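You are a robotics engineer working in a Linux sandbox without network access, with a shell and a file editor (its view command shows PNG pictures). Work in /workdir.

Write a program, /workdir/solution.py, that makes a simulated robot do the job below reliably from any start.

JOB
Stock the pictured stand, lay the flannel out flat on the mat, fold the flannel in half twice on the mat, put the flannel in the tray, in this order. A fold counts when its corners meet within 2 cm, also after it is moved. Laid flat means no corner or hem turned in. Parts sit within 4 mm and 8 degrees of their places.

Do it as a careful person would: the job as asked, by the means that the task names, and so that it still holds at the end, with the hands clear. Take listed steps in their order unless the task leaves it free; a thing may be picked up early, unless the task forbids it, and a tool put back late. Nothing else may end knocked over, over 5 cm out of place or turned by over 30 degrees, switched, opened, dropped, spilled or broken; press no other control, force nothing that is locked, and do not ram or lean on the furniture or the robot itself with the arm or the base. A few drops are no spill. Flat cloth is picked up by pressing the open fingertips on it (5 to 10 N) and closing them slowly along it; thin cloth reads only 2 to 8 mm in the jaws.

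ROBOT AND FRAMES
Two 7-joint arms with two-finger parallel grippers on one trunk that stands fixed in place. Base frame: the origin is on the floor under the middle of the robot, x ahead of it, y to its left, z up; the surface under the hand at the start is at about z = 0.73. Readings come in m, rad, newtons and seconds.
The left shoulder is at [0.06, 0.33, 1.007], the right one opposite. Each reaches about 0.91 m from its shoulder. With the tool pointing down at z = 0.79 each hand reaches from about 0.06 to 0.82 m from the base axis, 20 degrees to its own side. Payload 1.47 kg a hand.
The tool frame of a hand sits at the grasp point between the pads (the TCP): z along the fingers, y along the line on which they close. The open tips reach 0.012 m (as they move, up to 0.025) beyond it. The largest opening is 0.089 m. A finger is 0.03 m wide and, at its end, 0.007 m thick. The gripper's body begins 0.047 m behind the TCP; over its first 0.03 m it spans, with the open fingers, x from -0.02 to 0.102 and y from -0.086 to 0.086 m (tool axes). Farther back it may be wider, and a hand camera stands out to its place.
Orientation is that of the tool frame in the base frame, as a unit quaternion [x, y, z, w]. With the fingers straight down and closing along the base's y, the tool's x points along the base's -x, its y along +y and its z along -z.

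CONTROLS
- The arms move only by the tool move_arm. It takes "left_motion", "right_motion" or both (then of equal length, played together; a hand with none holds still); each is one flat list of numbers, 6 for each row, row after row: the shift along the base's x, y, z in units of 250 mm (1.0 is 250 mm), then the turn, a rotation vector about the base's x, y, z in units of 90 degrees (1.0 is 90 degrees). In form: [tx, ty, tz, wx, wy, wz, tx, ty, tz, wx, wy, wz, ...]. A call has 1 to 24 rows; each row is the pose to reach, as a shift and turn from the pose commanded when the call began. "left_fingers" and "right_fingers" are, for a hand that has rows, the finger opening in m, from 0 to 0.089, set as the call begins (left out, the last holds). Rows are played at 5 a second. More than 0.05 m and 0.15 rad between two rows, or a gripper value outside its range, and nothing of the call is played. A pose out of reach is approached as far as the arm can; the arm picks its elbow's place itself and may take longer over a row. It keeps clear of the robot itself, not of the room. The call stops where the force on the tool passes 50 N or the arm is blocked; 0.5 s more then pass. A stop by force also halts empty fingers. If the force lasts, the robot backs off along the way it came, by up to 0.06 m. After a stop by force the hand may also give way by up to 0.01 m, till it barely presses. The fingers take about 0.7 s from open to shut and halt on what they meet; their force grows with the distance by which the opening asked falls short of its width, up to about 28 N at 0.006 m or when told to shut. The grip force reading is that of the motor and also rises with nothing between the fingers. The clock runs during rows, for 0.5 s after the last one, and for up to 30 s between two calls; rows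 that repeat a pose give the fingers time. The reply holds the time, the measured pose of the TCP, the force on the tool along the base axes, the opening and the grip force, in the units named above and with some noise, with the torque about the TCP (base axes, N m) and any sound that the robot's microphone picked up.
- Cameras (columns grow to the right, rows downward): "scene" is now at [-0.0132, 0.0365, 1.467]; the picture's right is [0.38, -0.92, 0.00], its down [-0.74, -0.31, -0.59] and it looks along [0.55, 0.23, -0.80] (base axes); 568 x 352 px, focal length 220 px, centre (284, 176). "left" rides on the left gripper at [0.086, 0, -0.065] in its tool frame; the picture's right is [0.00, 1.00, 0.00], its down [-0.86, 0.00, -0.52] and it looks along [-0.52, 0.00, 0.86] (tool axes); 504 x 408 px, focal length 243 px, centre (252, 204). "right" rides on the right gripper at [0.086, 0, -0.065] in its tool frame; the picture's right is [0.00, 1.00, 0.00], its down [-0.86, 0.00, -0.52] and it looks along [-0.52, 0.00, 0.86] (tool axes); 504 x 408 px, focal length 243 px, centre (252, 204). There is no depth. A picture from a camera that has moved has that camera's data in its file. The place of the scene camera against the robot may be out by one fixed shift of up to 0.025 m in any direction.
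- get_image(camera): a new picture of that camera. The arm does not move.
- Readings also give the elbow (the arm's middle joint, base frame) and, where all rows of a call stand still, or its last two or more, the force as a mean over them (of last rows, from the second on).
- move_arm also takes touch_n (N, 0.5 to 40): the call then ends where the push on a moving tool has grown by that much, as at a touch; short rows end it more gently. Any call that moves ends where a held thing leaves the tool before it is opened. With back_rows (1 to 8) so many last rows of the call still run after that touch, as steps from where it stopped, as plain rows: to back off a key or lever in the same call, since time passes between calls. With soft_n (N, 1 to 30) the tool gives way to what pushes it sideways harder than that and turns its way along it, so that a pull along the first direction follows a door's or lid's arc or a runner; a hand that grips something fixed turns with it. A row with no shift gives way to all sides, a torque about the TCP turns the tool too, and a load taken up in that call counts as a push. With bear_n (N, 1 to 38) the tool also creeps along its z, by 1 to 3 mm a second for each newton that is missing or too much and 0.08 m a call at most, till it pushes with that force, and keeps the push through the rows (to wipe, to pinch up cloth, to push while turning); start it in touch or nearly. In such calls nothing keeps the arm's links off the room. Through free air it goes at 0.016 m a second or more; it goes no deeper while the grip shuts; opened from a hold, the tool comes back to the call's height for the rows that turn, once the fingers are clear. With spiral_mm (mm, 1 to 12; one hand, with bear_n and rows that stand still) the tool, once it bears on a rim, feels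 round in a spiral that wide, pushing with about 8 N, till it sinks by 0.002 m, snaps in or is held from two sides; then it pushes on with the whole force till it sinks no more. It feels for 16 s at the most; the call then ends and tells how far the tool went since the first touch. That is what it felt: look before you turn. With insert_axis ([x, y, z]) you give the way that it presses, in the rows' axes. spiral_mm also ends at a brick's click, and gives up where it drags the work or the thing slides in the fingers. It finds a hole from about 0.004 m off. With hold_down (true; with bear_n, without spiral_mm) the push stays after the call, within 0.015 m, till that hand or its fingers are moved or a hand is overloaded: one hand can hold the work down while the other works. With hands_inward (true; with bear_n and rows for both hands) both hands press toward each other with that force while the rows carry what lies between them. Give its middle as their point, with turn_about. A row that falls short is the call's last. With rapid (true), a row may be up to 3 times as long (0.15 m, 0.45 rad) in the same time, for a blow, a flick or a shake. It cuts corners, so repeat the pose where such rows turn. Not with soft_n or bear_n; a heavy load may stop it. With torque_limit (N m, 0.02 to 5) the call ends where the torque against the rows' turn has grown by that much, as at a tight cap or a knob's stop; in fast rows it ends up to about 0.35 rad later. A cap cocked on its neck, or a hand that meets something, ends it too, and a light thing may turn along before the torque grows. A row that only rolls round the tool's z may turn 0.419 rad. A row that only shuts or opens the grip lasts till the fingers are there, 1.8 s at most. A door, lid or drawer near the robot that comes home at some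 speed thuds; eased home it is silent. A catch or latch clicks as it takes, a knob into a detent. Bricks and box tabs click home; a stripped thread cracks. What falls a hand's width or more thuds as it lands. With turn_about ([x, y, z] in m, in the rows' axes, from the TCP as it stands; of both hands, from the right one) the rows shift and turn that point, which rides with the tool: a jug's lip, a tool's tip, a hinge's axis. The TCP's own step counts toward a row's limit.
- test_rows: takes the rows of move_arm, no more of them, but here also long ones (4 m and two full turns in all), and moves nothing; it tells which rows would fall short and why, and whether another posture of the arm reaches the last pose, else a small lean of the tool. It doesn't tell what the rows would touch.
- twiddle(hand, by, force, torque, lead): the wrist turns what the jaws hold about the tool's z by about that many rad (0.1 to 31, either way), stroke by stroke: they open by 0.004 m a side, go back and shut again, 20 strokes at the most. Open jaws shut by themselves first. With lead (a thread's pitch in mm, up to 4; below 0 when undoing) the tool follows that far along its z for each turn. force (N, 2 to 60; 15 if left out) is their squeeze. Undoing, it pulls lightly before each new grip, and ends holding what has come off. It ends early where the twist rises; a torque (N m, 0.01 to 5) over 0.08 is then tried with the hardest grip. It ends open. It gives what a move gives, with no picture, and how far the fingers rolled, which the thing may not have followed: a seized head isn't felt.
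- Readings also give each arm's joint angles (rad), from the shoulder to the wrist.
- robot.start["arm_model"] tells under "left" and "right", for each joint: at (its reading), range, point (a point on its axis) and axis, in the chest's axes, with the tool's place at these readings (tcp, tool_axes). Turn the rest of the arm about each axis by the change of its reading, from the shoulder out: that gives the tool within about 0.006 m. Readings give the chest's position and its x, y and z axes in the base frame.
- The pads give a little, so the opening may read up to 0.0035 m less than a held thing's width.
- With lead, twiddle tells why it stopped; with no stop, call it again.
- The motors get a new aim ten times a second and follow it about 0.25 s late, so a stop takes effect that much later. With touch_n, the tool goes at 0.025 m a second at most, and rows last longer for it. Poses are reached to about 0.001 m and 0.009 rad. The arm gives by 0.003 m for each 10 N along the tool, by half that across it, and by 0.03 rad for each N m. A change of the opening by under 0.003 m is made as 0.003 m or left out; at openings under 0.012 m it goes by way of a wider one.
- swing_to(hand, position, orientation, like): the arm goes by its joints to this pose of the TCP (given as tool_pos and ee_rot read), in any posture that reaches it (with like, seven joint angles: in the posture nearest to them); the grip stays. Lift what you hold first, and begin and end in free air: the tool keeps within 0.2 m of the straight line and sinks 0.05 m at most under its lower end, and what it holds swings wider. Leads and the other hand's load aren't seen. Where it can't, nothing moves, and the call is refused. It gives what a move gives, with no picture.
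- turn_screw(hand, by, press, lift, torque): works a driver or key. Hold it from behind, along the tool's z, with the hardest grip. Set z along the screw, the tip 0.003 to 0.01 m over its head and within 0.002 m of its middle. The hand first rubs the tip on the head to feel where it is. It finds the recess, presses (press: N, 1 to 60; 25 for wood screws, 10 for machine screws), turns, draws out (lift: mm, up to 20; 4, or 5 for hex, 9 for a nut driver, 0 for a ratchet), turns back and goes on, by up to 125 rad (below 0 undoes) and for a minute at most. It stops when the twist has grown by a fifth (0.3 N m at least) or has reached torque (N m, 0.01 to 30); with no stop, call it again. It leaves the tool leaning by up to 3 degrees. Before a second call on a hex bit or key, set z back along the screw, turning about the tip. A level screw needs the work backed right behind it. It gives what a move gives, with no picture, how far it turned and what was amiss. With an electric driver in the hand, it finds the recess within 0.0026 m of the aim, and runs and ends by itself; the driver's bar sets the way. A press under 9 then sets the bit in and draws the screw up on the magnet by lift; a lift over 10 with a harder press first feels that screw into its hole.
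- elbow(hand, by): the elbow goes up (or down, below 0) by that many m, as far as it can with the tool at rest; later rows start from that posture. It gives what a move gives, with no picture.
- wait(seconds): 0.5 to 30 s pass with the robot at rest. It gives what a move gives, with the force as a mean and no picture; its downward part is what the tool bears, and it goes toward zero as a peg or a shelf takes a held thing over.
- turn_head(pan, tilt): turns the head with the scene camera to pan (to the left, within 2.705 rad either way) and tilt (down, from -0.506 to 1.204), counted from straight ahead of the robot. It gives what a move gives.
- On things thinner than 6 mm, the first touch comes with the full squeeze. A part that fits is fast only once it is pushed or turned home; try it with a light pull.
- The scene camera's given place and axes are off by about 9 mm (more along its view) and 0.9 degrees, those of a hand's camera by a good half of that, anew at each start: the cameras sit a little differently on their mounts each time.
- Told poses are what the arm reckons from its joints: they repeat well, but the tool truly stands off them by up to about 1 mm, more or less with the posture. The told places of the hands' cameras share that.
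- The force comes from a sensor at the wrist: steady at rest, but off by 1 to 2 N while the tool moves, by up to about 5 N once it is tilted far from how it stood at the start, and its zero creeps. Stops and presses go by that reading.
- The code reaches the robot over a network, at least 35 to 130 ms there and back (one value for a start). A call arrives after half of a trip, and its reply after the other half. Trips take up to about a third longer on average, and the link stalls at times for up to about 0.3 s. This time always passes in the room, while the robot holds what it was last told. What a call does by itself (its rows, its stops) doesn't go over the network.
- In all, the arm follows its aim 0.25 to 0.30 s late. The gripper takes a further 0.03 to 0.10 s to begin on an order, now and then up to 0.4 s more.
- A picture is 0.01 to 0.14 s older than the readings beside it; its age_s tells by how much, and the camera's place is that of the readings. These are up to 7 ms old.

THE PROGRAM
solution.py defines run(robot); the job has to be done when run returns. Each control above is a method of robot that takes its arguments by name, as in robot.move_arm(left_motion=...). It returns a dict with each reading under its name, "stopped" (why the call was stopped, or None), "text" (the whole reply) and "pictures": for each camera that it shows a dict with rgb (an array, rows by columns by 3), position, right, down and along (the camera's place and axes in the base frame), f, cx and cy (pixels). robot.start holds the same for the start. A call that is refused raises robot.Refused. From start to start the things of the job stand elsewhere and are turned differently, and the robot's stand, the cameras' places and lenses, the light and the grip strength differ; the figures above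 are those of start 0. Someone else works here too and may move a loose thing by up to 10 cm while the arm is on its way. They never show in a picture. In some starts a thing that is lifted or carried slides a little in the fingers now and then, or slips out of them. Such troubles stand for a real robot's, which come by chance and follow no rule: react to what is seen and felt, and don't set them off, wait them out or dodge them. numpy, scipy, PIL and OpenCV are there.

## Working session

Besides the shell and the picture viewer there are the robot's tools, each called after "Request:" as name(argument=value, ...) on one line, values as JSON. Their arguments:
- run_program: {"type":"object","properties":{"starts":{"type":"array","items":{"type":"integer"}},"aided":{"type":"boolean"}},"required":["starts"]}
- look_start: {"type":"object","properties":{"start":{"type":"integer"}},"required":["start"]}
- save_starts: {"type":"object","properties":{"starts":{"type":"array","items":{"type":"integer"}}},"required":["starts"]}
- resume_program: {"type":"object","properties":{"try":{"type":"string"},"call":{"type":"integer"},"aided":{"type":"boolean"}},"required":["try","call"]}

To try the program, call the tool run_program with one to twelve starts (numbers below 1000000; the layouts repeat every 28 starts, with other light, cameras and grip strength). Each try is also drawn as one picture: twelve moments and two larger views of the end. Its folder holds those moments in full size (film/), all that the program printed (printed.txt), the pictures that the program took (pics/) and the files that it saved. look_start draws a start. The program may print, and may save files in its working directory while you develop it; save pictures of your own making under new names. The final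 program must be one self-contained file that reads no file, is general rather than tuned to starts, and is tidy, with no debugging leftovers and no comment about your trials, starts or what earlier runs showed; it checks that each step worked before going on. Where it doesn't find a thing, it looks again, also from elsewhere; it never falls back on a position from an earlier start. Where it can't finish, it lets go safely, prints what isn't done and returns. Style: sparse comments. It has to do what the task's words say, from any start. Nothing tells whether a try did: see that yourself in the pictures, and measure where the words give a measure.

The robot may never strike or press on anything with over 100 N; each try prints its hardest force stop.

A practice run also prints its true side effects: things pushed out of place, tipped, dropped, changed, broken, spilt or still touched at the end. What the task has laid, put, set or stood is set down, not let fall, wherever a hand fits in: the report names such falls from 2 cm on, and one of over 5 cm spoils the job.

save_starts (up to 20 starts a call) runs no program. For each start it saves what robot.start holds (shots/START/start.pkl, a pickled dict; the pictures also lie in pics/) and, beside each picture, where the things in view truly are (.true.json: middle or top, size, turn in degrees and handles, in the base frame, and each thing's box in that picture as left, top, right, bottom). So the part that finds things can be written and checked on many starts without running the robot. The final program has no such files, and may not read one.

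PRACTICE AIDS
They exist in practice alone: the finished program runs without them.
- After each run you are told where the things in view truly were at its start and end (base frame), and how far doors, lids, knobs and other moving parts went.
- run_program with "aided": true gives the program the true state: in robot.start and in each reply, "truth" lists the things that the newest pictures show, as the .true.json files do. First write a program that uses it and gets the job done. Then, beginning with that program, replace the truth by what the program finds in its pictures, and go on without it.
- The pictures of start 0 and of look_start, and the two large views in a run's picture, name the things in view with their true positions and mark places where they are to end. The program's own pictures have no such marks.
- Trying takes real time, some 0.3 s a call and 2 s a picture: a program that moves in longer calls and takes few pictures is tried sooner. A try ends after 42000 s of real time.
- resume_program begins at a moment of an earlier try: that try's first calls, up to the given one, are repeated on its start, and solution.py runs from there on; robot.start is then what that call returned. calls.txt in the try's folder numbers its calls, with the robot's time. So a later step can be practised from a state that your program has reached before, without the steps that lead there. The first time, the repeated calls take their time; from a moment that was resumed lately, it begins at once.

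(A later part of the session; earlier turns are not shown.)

```bash
cd /workdir && sed -n 1,420p src/50_cloth.py
```

```text
# ---------------------------------------------------------------- handling the flannel

# For one, two and four layers: how far in from the edge the inner finger lands, the opening,
# the tilt that sets both fingertips down, and how high the cloth lies.
Bite = namedtuple("Bite", "depth gap tilt top")
SINGLE, DOUBLE, PACKET = Bite(0.034, 0.044, 0.02, 0.002), Bite(0.04, 0.05, 0.05, 0.006), Bite(0.036, 0.048, 0.08, 0.009)
Stop = namedtuple("Stop", "place height yaw")
OVERLAP = 0.012
PRESS = 6
LEANS = sorted(grid(np.linspace(-0.7, 0.7, 15), np.linspace(-0.4, 0.4, 9)), key=lambda lean: lean ** 2 @ [1, 3])


class Pinch(namedtuple("Pinch", "hand corner offset yaw inward drift bite cost")):
    """A pinch beside a corner. The hand drifts inward as it closes, so that the outer finger sweeps the hem up."""

    @staticmethod
    def across(hand, corner, along, inward, bite, flip, overlap=OVERLAP):
        offset = inward * (bite.depth - bite.gap / 2) + along * overlap
        yaw = wrap(angle_of(along) + flip, azimuth(hand, corner + offset) - PI)
        return Pinch(hand, corner, offset, yaw, inward, inward * (bite.gap / 2 - 0.006), bite, 0.3 * (flip != 0) + 25 * (overlap - OVERLAP))

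    @property
    def held(self):
        return self.corner + self.offset + self.drift

    def pose(self, z, tilt=None):
        return Pose.by_point(vec(self.corner + self.offset, z), self.yaw, self.inward * (self.bite.tilt if tilt is None else tilt))


class Hands:
    """Pinches, carries and lets go of cloth."""

    def __init__(self, bench):
        self.bench, self.rig = bench, bench.rig
        self.holding, self.missed, self.skip = {}, [], []

    # ---- planning

    def lack(self, hand, pose, gap):
        """By how much reach and room fall short at a pose, in m."""
        elbow_room = norm((pose.point([0, 0, -0.25]) - SHOULDER[hand])[:2]) - 0.21
        slacks = [reach_slack(hand, pose) - 0.012, elbow_room, 0.05 * (wrist_slack(hand, pose) - 0.15),
                  self.bench.hand_room(pose, gap, 0, skip=self.skip, floor=TABLE - 0.005)]
        return -sum(min(0, slack) for slack in slacks)

    def strain(self, pinch):
        """How awkward a pinch is; one like a pinch that has missed counts as more so."""
        lack = self.lack(pinch.hand, pinch.pose(self.bench.support(pinch.held) + 0.005), pinch.bite.gap)
        misses = sum(norm(pinch.held - other.held) < 0.03 and abs(wrap(pinch.yaw - other.yaw, 0, PI)) < 0.3 for other in self.missed)
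        return pinch.cost + 0.6 * misses + (np.inf if lack > 0.008 else 100 * lack)

    def posture(self, hand, stop, way):
        """The most upright pose for a stop, leaning along the way rather than aside, with its cost."""
        best = (np.inf, None)
        for ahead, aside in LEANS:
            cost = ahead ** 2 + 3 * aside ** 2
            if cost > best[0]:
                break
            height = TABLE + stop.height + 0.017 * (abs(ahead) + abs(aside))
            pose = Pose.by_point(vec(stop.place, height), stop.yaw, ahead * way + aside * left_of(way))
            best = min(best, (cost + 200 * self.lack(hand, pose, 0.028), pose), key=lambda option: option[0])
        crossed = max(0, -stop.place[1] * np.sign(SHOULDER[hand][1]) - 0.27)
        return best[0] + 8 * crossed, best[1]

    def routes(self, stops, way):
        """The hands' poses for their stops, and how awkward they are at the worst."""
        postures = {hand: [self.posture(hand, stop, way) for stop in stops[hand]] for hand in stops}
        routes = {hand: [pose for _, pose in postures[hand]] for hand in stops}
        crowding = max(max(0, 0.012 - apart(a, b)) for a, b in zip(*routes.values())) if len(routes) > 1 else 0
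        return routes, sum(max(cost for cost, _ in postures[hand]) for hand in stops) + 1000 * crowding

    def best_pair(self, options, stops_of, way, limit=6.0):
        """The easiest pair of pinches, of each hand's options, with which the stops can be reached; with its cost."""
        rated = [[(self.strain(pinch), pinch) for pinch in options[hand]] for hand in HANDS]
        best = (limit, None)
        for (first, left), (second, right) in sorted(itertools.product(*rated), key=lambda pair: pair[0][0] + pair[1][0])[:12]:
            if first + second >= best[0]:
                break
            pair = {"left": left, "right": right}
            best = min(best, (first + second + self.routes(stops_of(pair), way)[1], pair), key=lambda option: option[0])
        return best

    # ---- handling

    def holds(self):
        """Whether each hand that had cloth still has it."""
        kept = {hand: pinch for hand, pinch in self.holding.items() if self.rig.gap(hand) > 0.0007}
        whole, self.holding = len(kept) == len(self.holding), kept
        return whole

    def tips(self, hand):
        return self.rig.pose(hand).point([0, 0, tip_reach(0)])

    def press(self, pinch, floor, bare):
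        """Presses the fingertips down. If the outer one is over bare ground, the hand tilts till that one touches too."""
        rig, hand, gap, tilt = self.rig, pinch.hand, pinch.bite.gap, pinch.bite.tilt
        rig.go(hand, pinch.pose(floor + pinch.bite.top + 0.004), step=0.012, rest=2)
        for _ in range(4):
            rig.stay(hand, 5, bear_n=PRESS)
            hover = rig.pose(hand).point(grid([0], (-gap / 2 - 0.003, gap / 2 + 0.003), [tip_reach(gap)]))[:, 2].min() - floor
            print("  press", hand, round(hover * 1000, 1), round(tilt, 2), rig.force(hand)[2], bare)
            if rig.force(hand)[2] > 2.5:
                if hover < 0.0008 or not bare or tilt > 0.3:
                    return
                tilt += min(0.15, (hover + 0.0005) / (gap + 0.006))
                rig.go(hand, pinch.pose(self.tips(hand)[2], tilt), rest=1)

    def take(self, pinch):
        """Goes over a corner, looks at it once more and pinches it. Returns whether the hand holds it."""
        rig, hand, gap, floor = self.rig, pinch.hand, pinch.bite.gap, self.bench.support(pinch.held)
        if not self.bench.travel(hand, pinch.pose(floor + 0.06), fingers=gap):
            self.missed.append(pinch)
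            return False
        near = Outline(rig.look(hand), pinch.corner, 0.2, floor - TABLE + pinch.bite.top)
        corner = near.tip_near(pinch.corner, pinch.held - pinch.corner, 0.03)
        print("near", hand, None if corner is None else (corner - pinch.corner) * 1000, corner_truth(pinch.corner if corner is None else corner))
        if corner is not None and self.strain(pinch._replace(corner=corner)) < np.inf:
            pinch = pinch._replace(corner=corner)
        elif corner is not None or not near.covers(pinch.corner + pinch.offset):
            return False
        self.press(pinch, floor, pinch.drift.any() and not near.covers(pinch.corner + pinch.offset - pinch.inward * gap / 2))
        for opening in np.linspace(gap, 0.012, 5)[1:]:
            rig.go(hand, rig.aim[hand].moved(vec(pinch.drift / 4, 0)), fingers=opening, bear_n=PRESS)
        rig.stay(hand, 2, fingers=0)
        rig.go(hand, Pose.by_point(self.tips(hand) + 0.01 * UP, pinch.yaw), step=0.005, rest=1)
        self.holding[hand] = pinch
        print("pinch", hand, rig.gap(hand))
        self.holds()
        if hand not in self.holding:
            self.missed.append(pinch)
            rig.go(hand, pinch.pose(floor + 0.06), fingers=gap, step=0.02)
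        return hand in self.holding

    def take_both(self, pair):
        self.bench.park("left")
        return all(self.take(pair[hand]) or self.take(pair[hand]) for hand in ("right", "left")) and len(self.holding) == 2

    def carry(self, stops, way, step, rest=0, **options):
        """Takes the held cloth through stops. Returns whether all went well."""
        done = self.rig.move(self.routes(stops, way)[0], step=step, rest=rest, **options)
        if not done and self.rig.bumped():
            self.bench.bumps += 1
        return self.holds() and (done or "touch_n" in options)

    def release(self, way, height, sweep, gap=0.028):
        """Opens the hands and draws them out over the hem, so that the rear fingers stroke it flat."""
        rig, hands = self.rig, sorted(self.holding)
        ends = {hand: self.tips(hand)[:2] for hand in hands}
        yaws = {hand: rig.aim[hand].yaw for hand in hands}
        rig.stay(hands, 3, fingers=gap)
        self.holding = {}
        for stops, step in ((((0.005, 0.002), (sweep, 0)), 0.006), (((sweep, 0.05),), 0.02)):
            self.carry({hand: [Stop(ends[hand] + way * ahead, height + up, yaws[hand]) for ahead, up in stops] for hand in hands}, way, step, rest=1)

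    def put_back(self):
        """Takes whatever cloth the hands still hold back to where they pinched it, and lets go."""
        self.holds()
        for hand in set(HANDS) - set(self.holding):
            if self.holding and self.tips(hand)[2] < TABLE + 0.4:
                self.rig.go(hand, self.rig.aim[hand].moved(0.03 * UP), fingers=0.03)
                self.bench.park(hand)
        if self.holding:
            pinches = dict(self.holding)
            way = -unit(sum(pinch.inward for pinch in pinches.values()))
            stops = {hand: [Stop(pinch.held - 0.03 * way * (norm(self.tips(hand)[:2] - pinch.held) > 0.03), min(0.07, self.tips(hand)[2] - TABLE), pinch.yaw),
                            Stop(pinch.held, self.bench.support(pinch.held) - TABLE + pinch.bite.top + 0.008, pinch.yaw)] for hand, pinch in pinches.items()}
            self.carry(stops, way, 0.025, rest=1)
            self.holding = pinches
            self.release(way, max(self.tips(hand)[2] for hand in pinches) - TABLE - 0.002, 0.04)


def abreast(middle, facing, span):
    """The places of the two hands side by side."""
    return {hand: middle + side * span / 2 * left_of(heading(facing)) for hand, side in zip(HANDS, (1, -1))}


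class Folder(Hands):
    """Spreads the flannel, folds it twice and lays it in the tray."""
    HANG = 0.335

    def __init__(self, bench):
        super().__init__(bench)
        self.place, self.tried = bench[MAT].p[:2], []

    def look(self, bite=SINGLE):
        """The whole outline from above; where it is cut off or missing, the hand looks again from elsewhere."""
        bench, place = self.bench, self.place
        hand = "left" if place[1] > 0.03 else "right"
        bench.park(other_hand(hand))
        height = {SINGLE: 0.42, DOUBLE: 0.36, PACKET: 0.28}[bite]
        for attempt, shift in enumerate([(0, 0), (0, 0), (0.05, -0.15), (-0.1, 0.15), (0.1, 0.1), (-0.1, -0.1)]):
            outline = Outline(bench.view_of(hand, place, height + 0.02 * attempt, -PI / 2, 0.12), place, 0.9, bite.top)
            if outline.whole and (norm(outline.middle - place) < 0.07 or attempt > 1):
                self.place = outline.middle
                print("outline %.3f uneven %.1f" % (outline.area / SIDE ** 2, 1000 * outline.unevenness()), outline.size, cloth_truth())
                return outline
            place, height = outline.middle if outline.found else bench[MAT].p[:2] + shift, 0.42
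        raise Trouble("the flannel was not found")

    # ---- laying it out flat

    def spot(self):
        """The middle and the yaw of the most open square of the mat."""
        bench, options = self.bench, []
        rim = np.array([vec(place, 0.008) for place in grid(*[np.linspace(-SIDE / 2, SIDE / 2, 13)] * 2) if np.abs(place).max() > 0.49 * SIDE])
        for x, y, yaw in grid(np.arange(-0.04, 0.011, 0.005), np.arange(-0.055, 0.056, 0.005), (-0.1, -0.05, 0, 0.05, 0.1)):
            points = turned(yaw).apply(rim) + bench[MAT].p + [x, y, 0]
            rooms = [bench[MAT].inset(points).min() + 0.006] + [bench[shape].distance(points).min() - need for shape, need in
                                                                 ((TRAY, 0.02), (BOARD, -0.003), (STAND, 0), (LEAFLET, 0.04))]
            strain = max(0, norm(points[:, :2] - SHOULDER["right"][:2]).min() - 0.42) + max(0, points[:, 0].max() - 0.57)
            options.append((sum(np.exp(-np.array(rooms) / 0.012)) + 2 * strain + 0.5 * abs(yaw), bench[MAT].p[:2] + [x, y], yaw))
        return min(options, key=lambda option: option[0])[1:]

    @staticmethod
    def pinches(hand, tip, side):
        """Ways of pinching a tip: a flat one across the hem that leaves it on that side, a rolled one across its point."""
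        rolled = 1 - rises(tip.angle, 0.9, 1.3)
        for twist, flip in grid((0, 0.4, -0.4, 0.8, 1.2), (0, PI)):
            slant = rolled * tip.angle / 2 + twist
            along = heading(angle_of(tip.ways[side]) + side * slant)
            flat = Pinch.across(hand, tip.p, along, side * left_of(along), SINGLE, flip)
            share = max(rolled, rises(twist, 0.2, 0.8))
            offset = (1 - share) * flat.offset + share * 0.022 * unit(tip.ways[1] + tip.ways[-1])
            yield flat._replace(offset=offset, drift=flat.drift * (share < 0.5), cost=0.1 * (flip != 0) + 1.2 * abs(twist))

    @staticmethod
    def laying_yaws(pair, facing):
        """The yaws in which the hands hold their corners square to the hem, once it lies across facing."""
        turn = wrap(facing + PI / 2 - angle_of(pair["left"].corner - pair["right"].corner))
        return {hand: wrap(facing + PI / 2, pinch.yaw + turn, PI) for hand, pinch in pair.items()}

    def laying(self, pair, spot, span):
        """The stops that trail the hanging flannel onto the mat, from its far side toward the robot."""
        (middle, facing), far, near, length = spot, SIDE / 2, SINGLE.depth - SIDE / 2, SIDE - SINGLE.depth
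        path = [(far - 0.07, self.HANG), (far + 0.05, self.HANG), (far + 0.045, length + 0.008), (far, length - 0.018), (far - 0.12, length - 0.135),
                (near + 0.08, 0.085), (near + 0.026, 0.04), (near + 0.004, 0.018), (near - 0.004, 0.008)]
        yaws = self.laying_yaws(pair, facing)
        return {hand: [Stop(abreast(middle + ahead * heading(facing), facing, span)[hand], up, yaws[hand]) for ahead, up in path] for hand in HANDS}

    def choose(self, outline, spot):
        """The best pinches at the two ends of a hem; a hem that has been tried already counts as worse."""
        def stops_of(pair):
            return {hand: stops[1::7] for hand, stops in self.laying(pair, spot, SIDE - 2 * OVERLAP).items()}

        hems = [(cost + 0.6 * sum(norm(a.p - c) + norm(b.p - d) < 0.09 for c, d in self.tried), a, b) for cost, a, b in outline.hems()]
        hems.sort(key=lambda hem: hem[0])
        best = (hems[0][0] + 4 if hems else 0, None, None)
        for (cost, a, b), (first, second) in itertools.product(hems, (HANDS, HANDS[::-1])):
            turn = abs(wrap(spot[1] + PI / 2 - angle_of(a.p - b.p if first == "left" else b.p - a.p)))
            cost += 0.3 * turn
            if cost < best[0] and turn < 1.9:
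                options = {first: list(self.pinches(first, a, 1)), second: list(self.pinches(second, b, -1))}
                strain, pair = self.best_pair(options, stops_of, heading(spot[1]), best[0] - cost)
                if pair:
                    best = (cost + strain, {hand: pair[hand] for hand in ((first, second) if a.angle < b.angle else (second, first))}, (a.p, b.p))
        print("choose %.2f" % best[0], best[1] and [(p.hand, p.corner, round(p.yaw, 2), p.drift.any(), corner_truth(p.corner)) for p in best[1].values()])
        self.tried += [best[2]] if best[1] else []
        return best[1]

    def take_hem(self, pair):
        """Pinches one tip, draws it aside if the other hand needs the room, and pinches the other."""
        first, second = pair.values()
        self.bench.park(second.hand)
        if not (self.take(first) or self.take(first)):
            return False
        away = unit(first.corner - second.corner)
        for shift in np.arange(0, 0.13, 0.02):
            stop = Stop(self.holding[first.hand].held + away * shift, 0.012 + 0.02 * (shift > 0), first.yaw)
            pose = self.posture(first.hand, stop, away)[1]
            if min(apart(pose, second.pose(TABLE + up)) for up in (0, 0.06)) > 0.025:
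                break
        if shift > 0 and not self.carry({first.hand: [stop]}, away, 0.02, rest=1):
            return False
        return (self.take(second) or self.take(second)) and len(self.holding) == 2

    def lifting(self, pair, spot, span):
        """The stops that lift the held hem from where the hands are and turn it across the spot."""
        tips = {hand: self.tips(hand)[:2] for hand in HANDS}
        across, middle = tips["left"] - tips["right"], (tips["left"] + tips["right"]) / 2
        top, stops = self.laying(pair, spot, span), {hand: [] for hand in HANDS}
        goal, turn = (top["left"][0].place + top["right"][0].place) / 2, wrap(spot[1] + PI / 2 - angle_of(across))
        for share, rise in ((0, 0.2), (0.15, 0.45), (0.4, 0.7), (0.7, 0.9), (1, 1)):
            places = abreast(middle + share * (goal - middle), spot[1] - (1 - share) * turn, span + (1 - rise) * (norm(across) - span))
            for hand in HANDS:
                stops[hand].append(Stop(places[hand], self.HANG * rise, pair[hand].yaw + share * (top[hand][0].yaw - pair[hand].yaw)))
        return stops

    def lay(self, pair, spot):
        """Lifts the held hem, draws it taut and lays the flannel on the spot."""
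        way, widest = heading(spot[1]), SIDE - 2 * OVERLAP + 0.008
        span = min(norm(self.tips("left") - self.tips("right")), widest - 0.015)
        while span < 0.25 and self.routes(self.lifting(pair, spot, span), way)[1] > 2:
            span += 0.02
        if not self.carry(self.lifting(pair, spot, span), way, 0.035, rest=2):
            return
        if not self.carry({hand: stops[:1] for hand, stops in self.laying(pair, spot, widest).items()}, way, 0.003, touch_n=4):
            return
        print("stretched", span, norm(self.tips("left") - self.tips("right")), self.rig.force("left"), self.rig.force("right"), self.rig.gap("left"), self.rig.gap("right"))
        laying = self.laying(pair, spot, norm(self.tips("left") - self.tips("right")) - 0.005)
        if not self.carry({hand: stops[:2] for hand, stops in laying.items()}, way, 0.025, rest=3):
            return
        debug_look(self, "hang")
        if self.carry({hand: stops[2:] for hand, stops in laying.items()}, way, 0.022, rest=2):
            debug_look(self, "laid")
            self.release(-way, 0.006, SINGLE.depth + 0.016)

    def draw_in(self, outline, spot):
        """Drags the flannel by a tip toward the robot's side of the spot, where both hands reach it."""
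        options = []
        for tip, hand, side in itertools.product(outline.tips, HANDS, (1, -1)):
            goal = max((spot[0] + [-0.13, y] for y in (-0.05, 0.05)), key=lambda place: norm(place - tip.p))
            way = unit(goal - tip.p)
            for pinch in self.pinches(hand, tip, side):
                stop = Stop(goal, 0.012, pinch.yaw)
                cost = tip.angle - way @ unit(tip.p - outline.middle) + self.strain(pinch) + 200 * self.lack(hand, Pose.by_point(vec(goal, TABLE + 0.012), pinch.yaw), 0.028)
                options.append((cost, pinch, stop, way))
        cost, pinch, stop, way = min(options, key=lambda option: option[0], default=(np.inf,) * 4)
        if cost > 20:
            raise Trouble("the flannel lies where no hand can pinch it")
        print("draw in", pinch.hand, pinch.corner, stop.place)
        self.bench.park(other_hand(pinch.hand))
        stops = [Stop(pinch.held, 0.05, pinch.yaw), stop._replace(height=0.04), stop]
        if self.take(pinch) and self.carry({pinch.hand: stops}, way, 0.025, rest=1):
            self.release(way, 0.008, 0.03)

    def spread(self):
        """Lays the flannel out again and again till it lies flat on the mat. Returns its outline."""
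        for attempt in range(PASSES):
            outline = self.look()
            if outline.unevenness() < 0.011 + 0.0007 * attempt and self.bench[MAT].inset(outline.corners).min() > -0.012:
                return outline
            spot = self.spot()
            print("spot", spot[0] - self.bench[MAT].p[:2], spot[1])
            pair = self.choose(outline, spot)
            if pair is None:
                self.draw_in(outline, spot)
            elif self.take_hem(pair):
                self.lay(pair, spot)
            self.put_back()
        raise Trouble("the flannel could not be laid flat")

    # ---- folding

    @staticmethod
    def folding(pair, targets, way, drag):
        """The stops of a fold: the hem is lifted, drags the cloth back by drag and is carried over to the targets."""
        stops = {}
        for hand, pinch in pair.items():
            start, top, bite = pinch.held, 0.075 + 2.5 * pinch.bite.top, pinch.bite
            end = targets[hand] + (start - pinch.corner) - way * ((start - pinch.corner) @ way + bite.depth - 0.004)
            path = [(start + 0.005 * way, 0.025), (start - 0.15 * drag * way, 0.05), (start - 0.86 * drag * way, 0.06 if drag else 0.05),
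                    (start + (0.07 - drag) * way, top), (end - 0.08 * way, top),
                    (end - 0.03 * way, 0.045), (end - 0.008 * way, 0.022), (end, bite.top + 0.007), (end + (bite.depth + 0.016) * way, bite.top + 0.006)]
            stops[hand] = [Stop(place, height, pinch.yaw) for place, height in (path if drag else path[:1] + path[3:])]
        return stops

    def fold(self, corners, targets, bite, drags):
        """Carries two corners over onto two others. Returns whether it got that far."""
        way = unit(sum(targets[hand] - corners[hand] for hand in HANDS))
        along = {hand: unit(corners[other_hand(hand)] - corners[hand]) for hand in HANDS}
        options = {hand: [Pinch.across(hand, corners[hand], along[hand], left_of(along[hand]) * np.sign(left_of(along[hand]) @ way), bite, flip, overlap)
                          for flip, overlap in grid((0, PI), (OVERLAP, 0.025, 0.04))] for hand in HANDS}
        best = (np.inf, None, 0)
        for drag in drags:
            ends = {hand: targets[hand] - drag * way for hand in HANDS}
            cost, pair = self.best_pair(options, lambda pair: self.folding(pair, ends, way, drag), way, best[0] - 2 * drag)
            best = (cost + 2 * drag, pair, drag) if pair else best
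        _, pair, drag = best
        print("fold plan", best[0], drag, pair and [(p.corner, round(p.yaw, 2), p.cost) for p in pair.values()])
        if pair is None or not self.take_both(pair):
            return False
        pair, ends = dict(self.holding), {hand: targets[hand] - drag * way for hand in HANDS}
        if not self.carry({hand: stops[:-4] for hand, stops in self.folding(pair, ends, way, drag).items()}, way, 0.025, rest=2):
            return False
        seen = {hand: Outline(self.rig.look(hand), ends[hand], 0.2, bite.top).tip_near(ends[hand], along[hand] - way, 0.05) for hand in HANDS}
        shifts = {hand: seen[hand] - ends[hand] for hand in HANDS if seen[hand] is not None} or {"left": np.zeros(2)}
        print("targets", shifts, [corner_truth(p) for p in seen.values() if p is not None])
        ends = {hand: ends[hand] + shifts.get(hand, np.mean(list(shifts.values()), 0)) for hand in HANDS}
        excess = ((pair["right"].corner - pair["left"].corner) - (ends["right"] - ends["left"])) @ along["left"]
        ends = {hand: ends[hand] - along[hand] * excess / 2 for hand in HANDS}
        if not self.carry({hand: stops[-4:-1] for hand, stops in self.folding(pair, ends, way, drag).items()}, way, 0.015, rest=2):
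            return False
        debug_look(self, "over")
        self.release(way, bite.top + 0.006, bite.depth + 0.016)
        self.place = (ends["left"] + ends["right"]) / 2 - way * SIDE / 4
        return True

    def drags(self, ends, way):
        """By how much the cloth may be dragged back before a fold, so that it ends on the free part of the mat."""
        def room(drag):
            points = np.array([vec(place - way * (drag + SIDE / 2), TABLE + 0.01) for place in np.linspace(*ends, 9)])
            return min(self.bench[MAT].inset(points).min(), self.bench[TRAY].distance(points).min() - 0.005)

        return [drag for drag in (0, 0.04, 0.07, 0.1, 0.13, 0.15, 0.17) if drag == 0 or room(drag) > 0.005]

    def first_fold(self, outline):
        near_left, near_right, far_right, far_left = outline.corners
        drags = self.drags((near_left, far_left), unit(near_left - near_right))
        return self.fold({"left": far_right, "right": near_right}, {"left": far_left, "right": near_left}, SINGLE, drags)

    def second_fold(self, outline):
        near_left, near_right, far_right, far_left = outline.box
        drags = self.drags((far_left, far_right), unit(far_left - near_left))
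        return self.fold({"left": near_left, "right": near_right}, {"left": far_left, "right": far_right}, DOUBLE, drags)

    # ---- into the tray

    def stowing(self, pair, tray):
        """The stops that lift the packet by its crease, carry it over and trail it into the tray."""
        across, middle = pair["left"].held - pair["right"].held, (pair["left"].held + pair["right"].held) / 2
        facing, goal, length = angle_of(across) - PI / 2, tray_heading(tray), SIDE / 2 - PACKET.depth
        lift = [(0.005, 0.03), (0.03, 0.08), (0.075, 0.14), (0.085, 0.195)]
        lay = [(0.08, 0.195), (0.083, length + 0.014), (0.066, length - 0.004), (0.025, 0.004 + 0.68 * length),
               (-0.025, 0.004 + 0.33 * length), (0.083 - length, 0.026), (0.079 - length, 0.016)]
        path = [(middle + ahead * heading(facing), up, facing) for ahead, up in lift] + [(tray.p[:2] + ahead * heading(goal), up, goal) for ahead, up in lay]
        return {hand: [Stop(abreast(place, turn, norm(across))[hand], up, pair[hand].yaw + turn - facing) for place, up, turn in path] for hand in HANDS}

    def stow(self, outline):
        near_left, near_right, _, far_left = outline.box
```

```bash
cd /workdir && sed -n 420,470p src/50_cloth.py; cat src/40_outline.py src/45_room.py src/28_bench.py
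```

```text
        near_left, near_right, _, far_left = outline.box
        tray, way, along = Clearer(self.bench).find_tray(), unit(far_left - near_left), unit(near_right - near_left)
        self.skip = [TRAY]
        options = {"left": [Pinch.across("left", near_left, along, way, PACKET, 0)], "right": [Pinch.across("right", near_right, -along, way, PACKET, 0)]}
        cost, pair = self.best_pair(options, lambda pair: self.stowing(pair, tray), way, 50)
        print("stow plan", cost, tray_heading(tray))
        if pair is None or not self.take_both(pair):
            return False
        pair, way = dict(self.holding), heading(tray_heading(tray))
        if not self.carry({hand: stops[:5] for hand, stops in self.stowing(pair, tray).items()}, way, 0.022, rest=2):
            return False
        seen = find_level(TRAY, [self.rig.look(hand) for hand in HANDS], tray.p, np.arange(0, PI / 2, 0.04))
        print("tray from above", seen.score, against_truth(seen), cloth_truth())
        if seen.score > 0.3 and norm(seen.p - tray.p) < 0.13:
            tray = self.bench.note(seen)
            way = heading(tray_heading(tray))
        if not self.carry({hand: stops[4:] for hand, stops in self.stowing(pair, tray).items()}, way, 0.015, rest=2):
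            return False
        debug_look(self, "in")
        self.release(-way, 0.017, 0.034, 0.022)
        self.place = tray.p[:2]
        return True

    def run(self):
        self.bench.lowest = TABLE + 0.13
        Clearer(self.bench).run()
        outline = self.spread()
        self.bench.lowest = TABLE
        self.first_fold(outline)
        self.put_back()
        outline = self.look(DOUBLE)
        if not outline.is_rectangle(SIDE / 2, SIDE):
            raise Trouble("first fold")
        self.second_fold(outline)
        self.put_back()
        outline = self.look(PACKET)
        if not outline.is_rectangle(SIDE / 2, SIDE / 2):
            raise Trouble("second fold")
        self.stow(outline)
        self.put_back()
        self.look(PACKET)

PASSES = 5

# ---------------------------------------------------------------- seeing the flannel

Tip = namedtuple("Tip", "p index angle ways")


def purple(view):
    """Above 0 where a pixel has the flannel's colour."""
    _, red, green = view.tones.transpose(2, 0, 1)
    return np.minimum(red - green - 0.4, 3 * np.minimum(-green - 0.1, red + 0.03))


def crossing(first, second):
    """Where the lines through two runs of points cross."""
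    normals = [np.linalg.svd(points - points.mean(0))[2][1] for points in (first, second)]
    return np.linalg.lstsq(normals, [normal @ points.mean(0) for normal, points in zip(normals, (first, second))], rcond=None)[0]


class Outline:
    """The flannel's outline on the table as one picture shows it, counter-clockwise."""
    STEP = 0.002

    def __init__(self, view, middle, size, height):
        self.view, self.plan = view, Plan(middle, size, 0.0012, TABLE + height)
        image, seen = self.plan.draw(view, purple(view))
        labels, count = ndimage.label(ndimage.binary_opening((image > 0) & seen, iterations=1))
        sizes = np.bincount(labels.ravel(), minlength=2)[1:]
        self.mask = ndimage.binary_fill_holes(labels == np.argmax(sizes) + 1)
        self.area, self.tips = self.mask.sum() * self.plan.cell ** 2, []
        self.found = self.whole = self.area > 0.0008
        if self.found:
            self.trace(cv2.distanceTransform(np.pad(seen[1:-1, 1:-1], 1).astype(np.uint8), cv2.DIST_L2, 3) * self.plan.cell)

    def trace(self, margin):
        pixels = max(cv2.findContours(self.mask.astype(np.uint8), cv2.RETR_EXTERNAL, cv2.CHAIN_APPROX_NONE)[0], key=len)[:, 0]
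        points = ndimage.gaussian_filter1d(self.plan.place(pixels), 1.0, axis=0, mode="wrap")
        points = points if cv2.contourArea(points.astype(np.float32), True) > 0 else points[::-1]
        run = vec(0, np.cumsum(norm(np.roll(points, -1, 0) - points)))
        self.points = np.column_stack([np.interp(np.arange(0, run[-1], self.STEP), run, vec(column, column[0])) for column in points.T])
        self.inside = self.plan.places[self.mask][::7]
        self.middle = self.inside.mean(0)
        open_view = sample(margin, self.plan.pixel(self.points)[None])[0] > 0.005
        self.whole = open_view.all()
        ahead, behind = (np.roll(self.points, -k, 0) - self.points for k in (14, -14))
        angles = (angle_of(behind.T) - angle_of(ahead.T)) % (2 * PI)
        sharpest = (angles == ndimage.minimum_filter1d(angles, 15, mode="wrap")) & ndimage.minimum_filter1d(open_view, 15, mode="wrap")
        self.tips = [self.tip_at(index, angles[index]) for index in np.flatnonzero(sharpest & (angles < 2.5))]

    def tip_at(self, index, angle):
        legs = {side: self.points[(index + side * np.arange(3, 18)) % len(self.points)] for side in (1, -1)}
        p, sharp = self.points[index], crossing(*legs.values())
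        p = sharp if norm(sharp - p) < 0.005 else p
        return Tip(p, index, angle, {side: unit(leg[6:].mean(0) - p) for side, leg in legs.items()})

    def covers(self, place):
        return sample(self.mask.astype(np.uint8), self.plan.pixel(place)[None, None])[0, 0] > 0

    @cached_property
    def box(self):
        """The corners of the smallest rectangle round the outline: near left, near right, far right, far left."""
        corners = cv2.boxPoints(cv2.minAreaRect(self.points.astype(np.float32))).astype(float)
        corners = corners[np.argsort(angle_of((corners - self.middle).T))]
        return np.roll(corners, -np.argmax([unit(corners[k] - corners[(k + 1) % 4]) @ heading(1.4) for k in range(4)]), 0)

    @cached_property
    def corners(self):
        return np.array([self.tip_at(np.argmin(norm(self.points - corner)), PI / 2).p for corner in self.box])

    @property
    def size(self):
        """The width and the length of that rectangle, as the robot faces it."""
        return norm(self.box[1:3] - self.box[:2])

    def unevenness(self):
        """By how much the outline falls short of the flat flannel's, in m."""
        sides, diagonals = norm(np.roll(self.corners, -1, 0) - self.corners), norm(self.corners[:2] - self.corners[2:])
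        return max(SIDE - sides.min(), 1.414 * SIDE - diagonals.mean(), SIDE - self.area / SIDE)

    def is_rectangle(self, width, length):
        return np.abs(self.size - [width, length]).max() < 0.024 and self.area > 0.86 * self.size.prod()

    def tip_near(self, place, into, within):
        """The nearest tip from which the cloth lies the way into; None if there is none."""
        tips = [tip for tip in self.tips if norm(tip.p - place) < within and tip.angle < 2.2 and unit(tip.ways[1] + tip.ways[-1]) @ unit(into) > 0.6]
        return min(tips, key=lambda tip: norm(tip.p - place)).p if tips else None

    def hems(self):
        """Pairs of tips that may be the two ends of a hem, the likeliest first, each with a cost."""
        found, count, spread = [], len(self.points), rises(self.area / SIDE ** 2, 0.35, 0.7)
        for a, b in itertools.permutations(self.tips, 2):
            length = norm(b.p - a.p)
            if (b.index - a.index) % count < 0.55 * count and 0.1 < length < SIDE + 0.02:
                outside = np.mean((self.inside - a.p) @ left_of(unit(b.p - a.p)) < -0.004)
                blunt = sum(2 * rises(tip.angle, 1.7, 2.5) + 0.8 * abs(tip.angle - 0.6 - spread) for tip in (a, b))
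                found.append((blunt + 14 * outside + abs(SIDE - length) * (4 + 14 * spread) + 25 * max(0, 0.16 - length), a, b))
        return sorted(found, key=lambda hem: hem[0])


# ---------------------------------------------------------------- making room on the mat

def footprint(thing):
    return thing.point(grid(np.linspace(-1, 1, 9), np.linspace(-1, 1, 9), [0]) * thing.shape.size / 2)


def shifted(thing, shift, turn):
    return Thing(thing.shape, thing.p + vec(shift, 0), turned(turn) * thing.rot)


def tray_heading(tray):
    """The one of the tray's two ways along which the wrists can lay the flannel in."""
    return wrap(tray.yaw, -0.25, PI / 2)


class Clearer:
    """Slides the tray and the leaflet off the mat, by less than would put them out of place."""
    MOST_SHIFT = 0.042

    def __init__(self, bench):
        self.bench, self.rig = bench, bench.rig

    def find_tray(self):
        bench, place = self.bench, self.bench[TRAY].p
        for attempt in range(4):
            views = [bench.view_of("right", place, 0.33 + 0.03 * attempt, yaw - attempt, 0.15) for yaw in (-1.6, -0.5)[:1 + (attempt > 0)]]
            tray = find_level(TRAY, views, place, np.arange(0, PI / 2, 0.04))
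            print("tray", tray.score, against_truth(tray))
            if tray.score > 0.4 and norm(tray.p - place) < 0.04:
                return bench.note(tray)
            place = tray.p if tray.score > 0.3 else place
        return bench[TRAY]

    def tray_goal(self, tray):
        """Where the tray is least in the way and well turned; None if it is good enough where it is."""
        def cost(place):
            hull = footprint(place)
            crowding = max(0, self.bench[MAT].inset(hull).max()) + max(0, 0.01 - self.bench[LEAFLET].distance(hull).min())
            return crowding + 0.2 * max(0, abs(tray_heading(place) + 0.25) - 0.4)

        goals = [(shifted(tray, (0, -shift), turn), 0.1 * shift + 0.01 * abs(turn))
                 for shift, turn in grid(np.linspace(0, self.MOST_SHIFT, 5), np.linspace(-0.4, 0.4, 17))]
        goal = min(goals, key=lambda option: cost(option[0]) + option[1])[0]
        return goal if cost(goal) < cost(tray) - 0.012 else None

    def slide_tray(self, tray, goal):
        """Takes the tray by its rim and slides it."""
        rig, bench, options = self.rig, self.bench, []
        for side, flip in grid(np.arange(4) * PI / 2, (-PI / 2, PI / 2)):
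            rim = vec(heading(side) * (TRAY.size[0] / 2 - 0.003), -0.001)
            yaw = wrap(tray.yaw + side + flip, azimuth("right", tray.point(rim)) - PI)
            poses = [Pose.by_point(place.point(rim), yaw + wrap(place.yaw - tray.yaw)) for place in (tray, goal)]
            if all(within_reach("right", pose) and bench.hand_room(pose, 0.04, 0, skip=[TRAY]) > 0 for pose in poses):
                options.append((heading(tray.yaw + side) @ [0.3, 1] + 0.1 * abs(yaw - rig.aim["right"].yaw), poses))
        if not options:
            return
        start, end = min(options, key=lambda option: option[0])[1]
        if not bench.travel("right", start.moved(0.04 * UP), fingers=0.035):
            return
        seen = fit(tray, [rig.look("right")], (6, 4, 3, 2), LEVEL)
        print("tray again", seen.score, seen.p - tray.p, "goal", goal.p - tray.p, goal.yaw - tray.yaw)
        if seen.score > 0.3 and norm(seen.p - tray.p) < 0.008 and rig.go("right", start, step=0.005, rest=1, touch_n=6):
            rig.stay("right", 2, fingers=0.014)
            rig.stay("right", 2, fingers=0)
            print("tray grip", rig.gap("right"), rig.force("right"))
            if rig.gap("right") > 0.001:
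                rig.go("right", end, step=0.004, rest=2, touch_n=15)
            print("tray slid", rig.gap("right"), rig.force("right"), rig.pose("right").p - end.p)
            rig.stay("right", 3, fingers=0.03)
        rig.go("right", rig.pose("right").moved(0.05 * UP), step=0.02, rest=1)

    def pusher(self, hand, start, end):
        """Poses before and after a push on the leaflet's front in which only the fingertips touch it."""
        bench, way = self.bench, heading(self.bench[LEAFLET].yaw)
        body = hand_points(0.0, 0.0)[hand_points(0.0, 0.0)[:, 2] < -0.03]
        for lean, turn in sorted(grid((0.2, 0.35, 0.5), np.arange(-1.6, 1.7, 0.4)), key=lambda pair: pair[0] + 0.2 * abs(pair[1])):
            yaw = wrap(angle_of(way) + turn, azimuth(hand, start) - PI)
            tips = vec(way, 0) * (0.015 * abs(np.cos(turn)) + 0.007 * abs(np.sin(turn)))
            before, touching, after = (Pose.by_point(place - tips, yaw, lean * way) for place in (start - vec(0.02 * way, 0), start, end))
            if within_reach(hand, before) and within_reach(hand, after) and bench.room(touching.point(body)) > 0:
                return before, after
        return None

    def push_leaflet(self):
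        """Pushes the leaflet back and square with the fingertips of both hands, low on its front."""
        rig, bench = self.rig, self.bench
        if bench[MAT].inset(footprint(bench[LEAFLET])).max() < 0.003:
            return
        bench.park("right")
        front = bench[LEAFLET].point([-0.12, 0, 0])
        views = [bench.view_of("left", front[:2] + [0, y], 0.34, -PI / 2, 0.1) for y in (-0.08, 0.08)]
        leaflet = bench.note(find_leaflet(views))
        turn = np.clip(-leaflet.yaw, -0.3, 0.3)
        goal = shifted(leaflet, 0.039 * heading(leaflet.yaw + turn / 2), turn)
        print("leaflet", leaflet.score, against_truth(leaflet), leaflet.p, leaflet.yaw)
        pushes = {hand: self.pusher(hand, *(place.point([-0.0855, side, -0.1025]) for place in (leaflet, goal)))
                  for hand, side in zip(HANDS, (0.13, -0.13))}
        print("pushes", [push and (push[0].p, push[0].yaw, push[0].lean) for push in pushes.values()])
        if all(pushes.values()) and all(bench.travel(hand, pushes[hand][0], fingers=0) for hand in HANDS):
            pushed = rig.move({hand: [pushes[hand][1]] for hand in HANDS}, step=0.005, rest=1, touch_n=6)
            print("pushed", pushed, rig.force("left"), rig.force("right"))
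            rig.move({hand: [rig.aim[hand].moved([-0.03, 0, 0.08])] for hand in HANDS}, step=0.02)
            bench.note(goal if pushed else leaflet)
            rig.look("left")
            print("leaflet now", against_truth(bench[LEAFLET]))

    def run(self):
        self.bench.park("left")
        for _ in range(2):
            tray = self.find_tray()
            goal = self.tray_goal(tray)
            if goal is None:
                break
            self.slide_tray(tray, goal)
            after = self.find_tray()
            if norm(after.p - tray.p) > 0.004 or abs(wrap(after.yaw - tray.yaw, 0, PI / 2)) > 0.05:
                break
        self.push_leaflet()

# ---------------------------------------------------------------- the work bench

class Bench:
    """What is known to stand on the table, and moves that keep clear of it."""

    def __init__(self, rig):
        self.rig, self.things, self.bumps = rig, {}, 0
        self.wall, self.lowest = np.inf, TABLE

    def __getitem__(self, shape):
        return self.things[shape]

    def note(self, thing):
        self.things[thing.shape] = thing
        return thing

    def room(self, points, skip=(), floor=TABLE + 0.001):
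        """How far points keep from all things but those skipped, beyond the berth that each needs."""
        rooms = [thing.distance(points).min() - shape.berth for shape, thing in self.things.items() if shape not in skip and shape is not MAT]
        sill = 0.055 * (points[:, 2] > TABLE + 0.3)
        return min(rooms + [points[:, 2].min() - floor, self.wall - (points[:, 1] + sill).max()])

    def hand_room(self, pose, gap=OPEN, shut_to=None, **options):
        return self.room(pose.point(hand_points(round(gap, 3), round(gap if shut_to is None else shut_to, 3))), **options)

    def support(self, place):
        return BOARD_TOP if self[BOARD].inset(place)[0] > 0 else TRAY_FLOOR if self[TRAY].inset(place)[0] > 0 else TABLE

    def route(self, hand, goal, load=None):
        """The lowest clear way up, over and down to a goal; load is a held thing in the tool's frame."""
        start, gap, skip = self.rig.aim[hand], self.rig.gap(hand), [load.shape] if load else []
        points = np.vstack([hand_points(round(gap, 2), 0)] + ([load.hull()] if load else []))
        middle, other = start.toward(goal, 0.5), self.rig.aim[other_hand(hand)]
        inner = Pose(vec(0.38, np.clip(middle.p[1], -0.1, 0.55), 0), middle.yaw)
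        aside = [Pose(pose.p + 0.14 * unit((pose.p - other.p) * [1, 1, 0]), pose.yaw) for pose in (start, goal)]
        berth = min(0.04, apart(start, other), apart(goal, other)) - 0.008
        for via in ([], [inner], aside):
            for z in np.arange(max(TABLE + 0.04, self.lowest), TABLE + 0.3, 0.01):
                way = [pose.at_height(max(z, pose.p[2])) for pose in [start] + via + [goal]]
                steps = [a.toward(b, share) for a, b in zip(way, way[1:]) for share in np.linspace(0, 1, 9)]
                if all(self.room(pose.point(points), skip) > (0.006 if load else 0.015) for pose in steps):
                    if all(apart(pose, other) > berth for pose in steps):
                        return way + [goal]
                    break
        return [start.at_height(max(start.p[2], TABLE + 0.2)), goal.at_height(max(goal.p[2], TABLE + 0.2)), goal]

    def travel(self, hand, goal, load=None, fingers=None):
        """Takes a hand to a goal; where the arm's posture is in the way, it swings into a new one up in the air."""
        rig, route = self.rig, self.route(hand, goal, load)
        if not rig.can_play({hand: route}):
            here = rig.aim[hand]
            above = [pose.at_height(max(pose.p[2], TABLE + 0.18)) for pose in (here, goal)]
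            inner = Pose(vec(0.4, np.clip(goal.p[1], -0.1, 0.55), TABLE + 0.2), goal.yaw)
            rig.go(hand, above[0])
            if not rig.swing(hand, inner) or not rig.can_play({hand: self.route(hand, goal, load)}):
                return False
            route = self.route(hand, goal, load)
        arrived = rig.go(hand, *route, step=0.03 if load else 0.045, fingers=fingers, rest=2)
        if not arrived and rig.bumped():
            self.back_off(hand)
        return arrived

    def back_off(self, hand):
        """Frees an arm that has met something: toward the open middle of the table and upright."""
        self.bumps += 1
        here = self.rig.pose(hand)
        away = vec(0.05 * unit(vec(0.42, 0.25) - here.p[:2]), 0.01)
        self.rig.go(hand, Pose(here.p + away, here.yaw, here.lean / 2), step=0.01, rest=2)
        if self.bumps > 4:
            raise Trouble("an arm keeps meeting something")

    def park(self, hand):
        pose = Pose((0.36, 0.52, TABLE + 0.22), -1.8) if hand == "left" else Pose((0.33, -0.17, TABLE + 0.22), -1.6)
        if norm(self.rig.aim[hand].p - pose.p) > 0.02:
            self.travel(hand, pose)

    def view_of(self, hand, target, height, yaw, slant):
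        """A picture of a spot, from the wanted side or the nearest one that is free and in reach."""
        for turn, more in sorted(grid(np.arange(-3, 3.1, 0.3), (0, 0.2, 0.4)), key=lambda pair: abs(pair[0]) + 2 * pair[1]):
            pose = viewpoint(target, height, yaw + turn, slant + more)
            if within_reach(hand, pose) and self.hand_room(pose) > 0.015 and self.travel(hand, pose, fingers=OPEN):
                break
        return self.rig.look(hand)

    def survey(self):
        """Looks round with both hands, calibrates their cameras and finds everything."""
        rig, pictures = self.rig, {hand: [] for hand in HANDS}
        tours = {"left": [((0.56, 0.56), -0.3, 0.25), ((0.36, 0.58), -0.3, 0.1), ((0.46, 0.6), -1.6, 0.15),
                          ((0.39, 0.58), -3.0, 0.2), ((0.46, 0.6), -4.4, 0.3)],
                 "right": [((0.58, 0.14), 0.15, 0.5), ((0.42, -0.04), -0.3, 0.2), ((0.42, -0.1), -1.6, 0.1),
                           ((0.36, -0.05), -3.0, 0.2), ((0.44, 0.16), -4.4, 0.45)]}
        rig.move({hand: [rig.aim[hand].at_height(max(rig.aim[hand].p[2], TABLE + 0.28))] for hand in HANDS}, fingers=OPEN)
        for stops in zip(*tours.values()):
            rig.move({hand: [viewpoint(target, 0.37, yaw, slant)] for hand, (target, yaw, slant) in zip(tours, stops)}, rest=2)
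            for hand in HANDS:
                pictures[hand].append(rig.look(hand).picture)
        rig.move({"left": [Pose((0.4, 0.56, 1.0), -3.0)], "right": [Pose((0.3, -0.22, 1.0), -3.0)]})
        views = {}
        for hand, middle in (("left", (0.45, 0.5)), ("right", (0.45, 0.0))):
            rig.mount[hand] = calibrate(pictures[hand], middle)
            views[hand] = [View(picture, rig.mount[hand]) for picture in pictures[hand]]
        both = views["left"] + views["right"]
        self.note(find_level(BOARD, views["left"], (0.45, 0.55), np.arange(-0.5, 0.5, 0.03)))
        self.note(find_level(MAT, both, (0.47, 0.2), np.arange(-0.1, 0.11, 0.02)))
        self.note(find_level(TRAY, views["right"], (0.45, -0.08), np.arange(0, PI / 2, 0.04)))
        self.note(find_leaflet(both))
        self.wall = find_wall(views["left"], self[BOARD])
        self.note(find_stand(views["left"], self[BOARD].p + [0.04, 0, 0], 0.66))
        for shape in PARTS:
            self.note(find_part(shape, views["left"], self[BOARD].p, 0.62))
```

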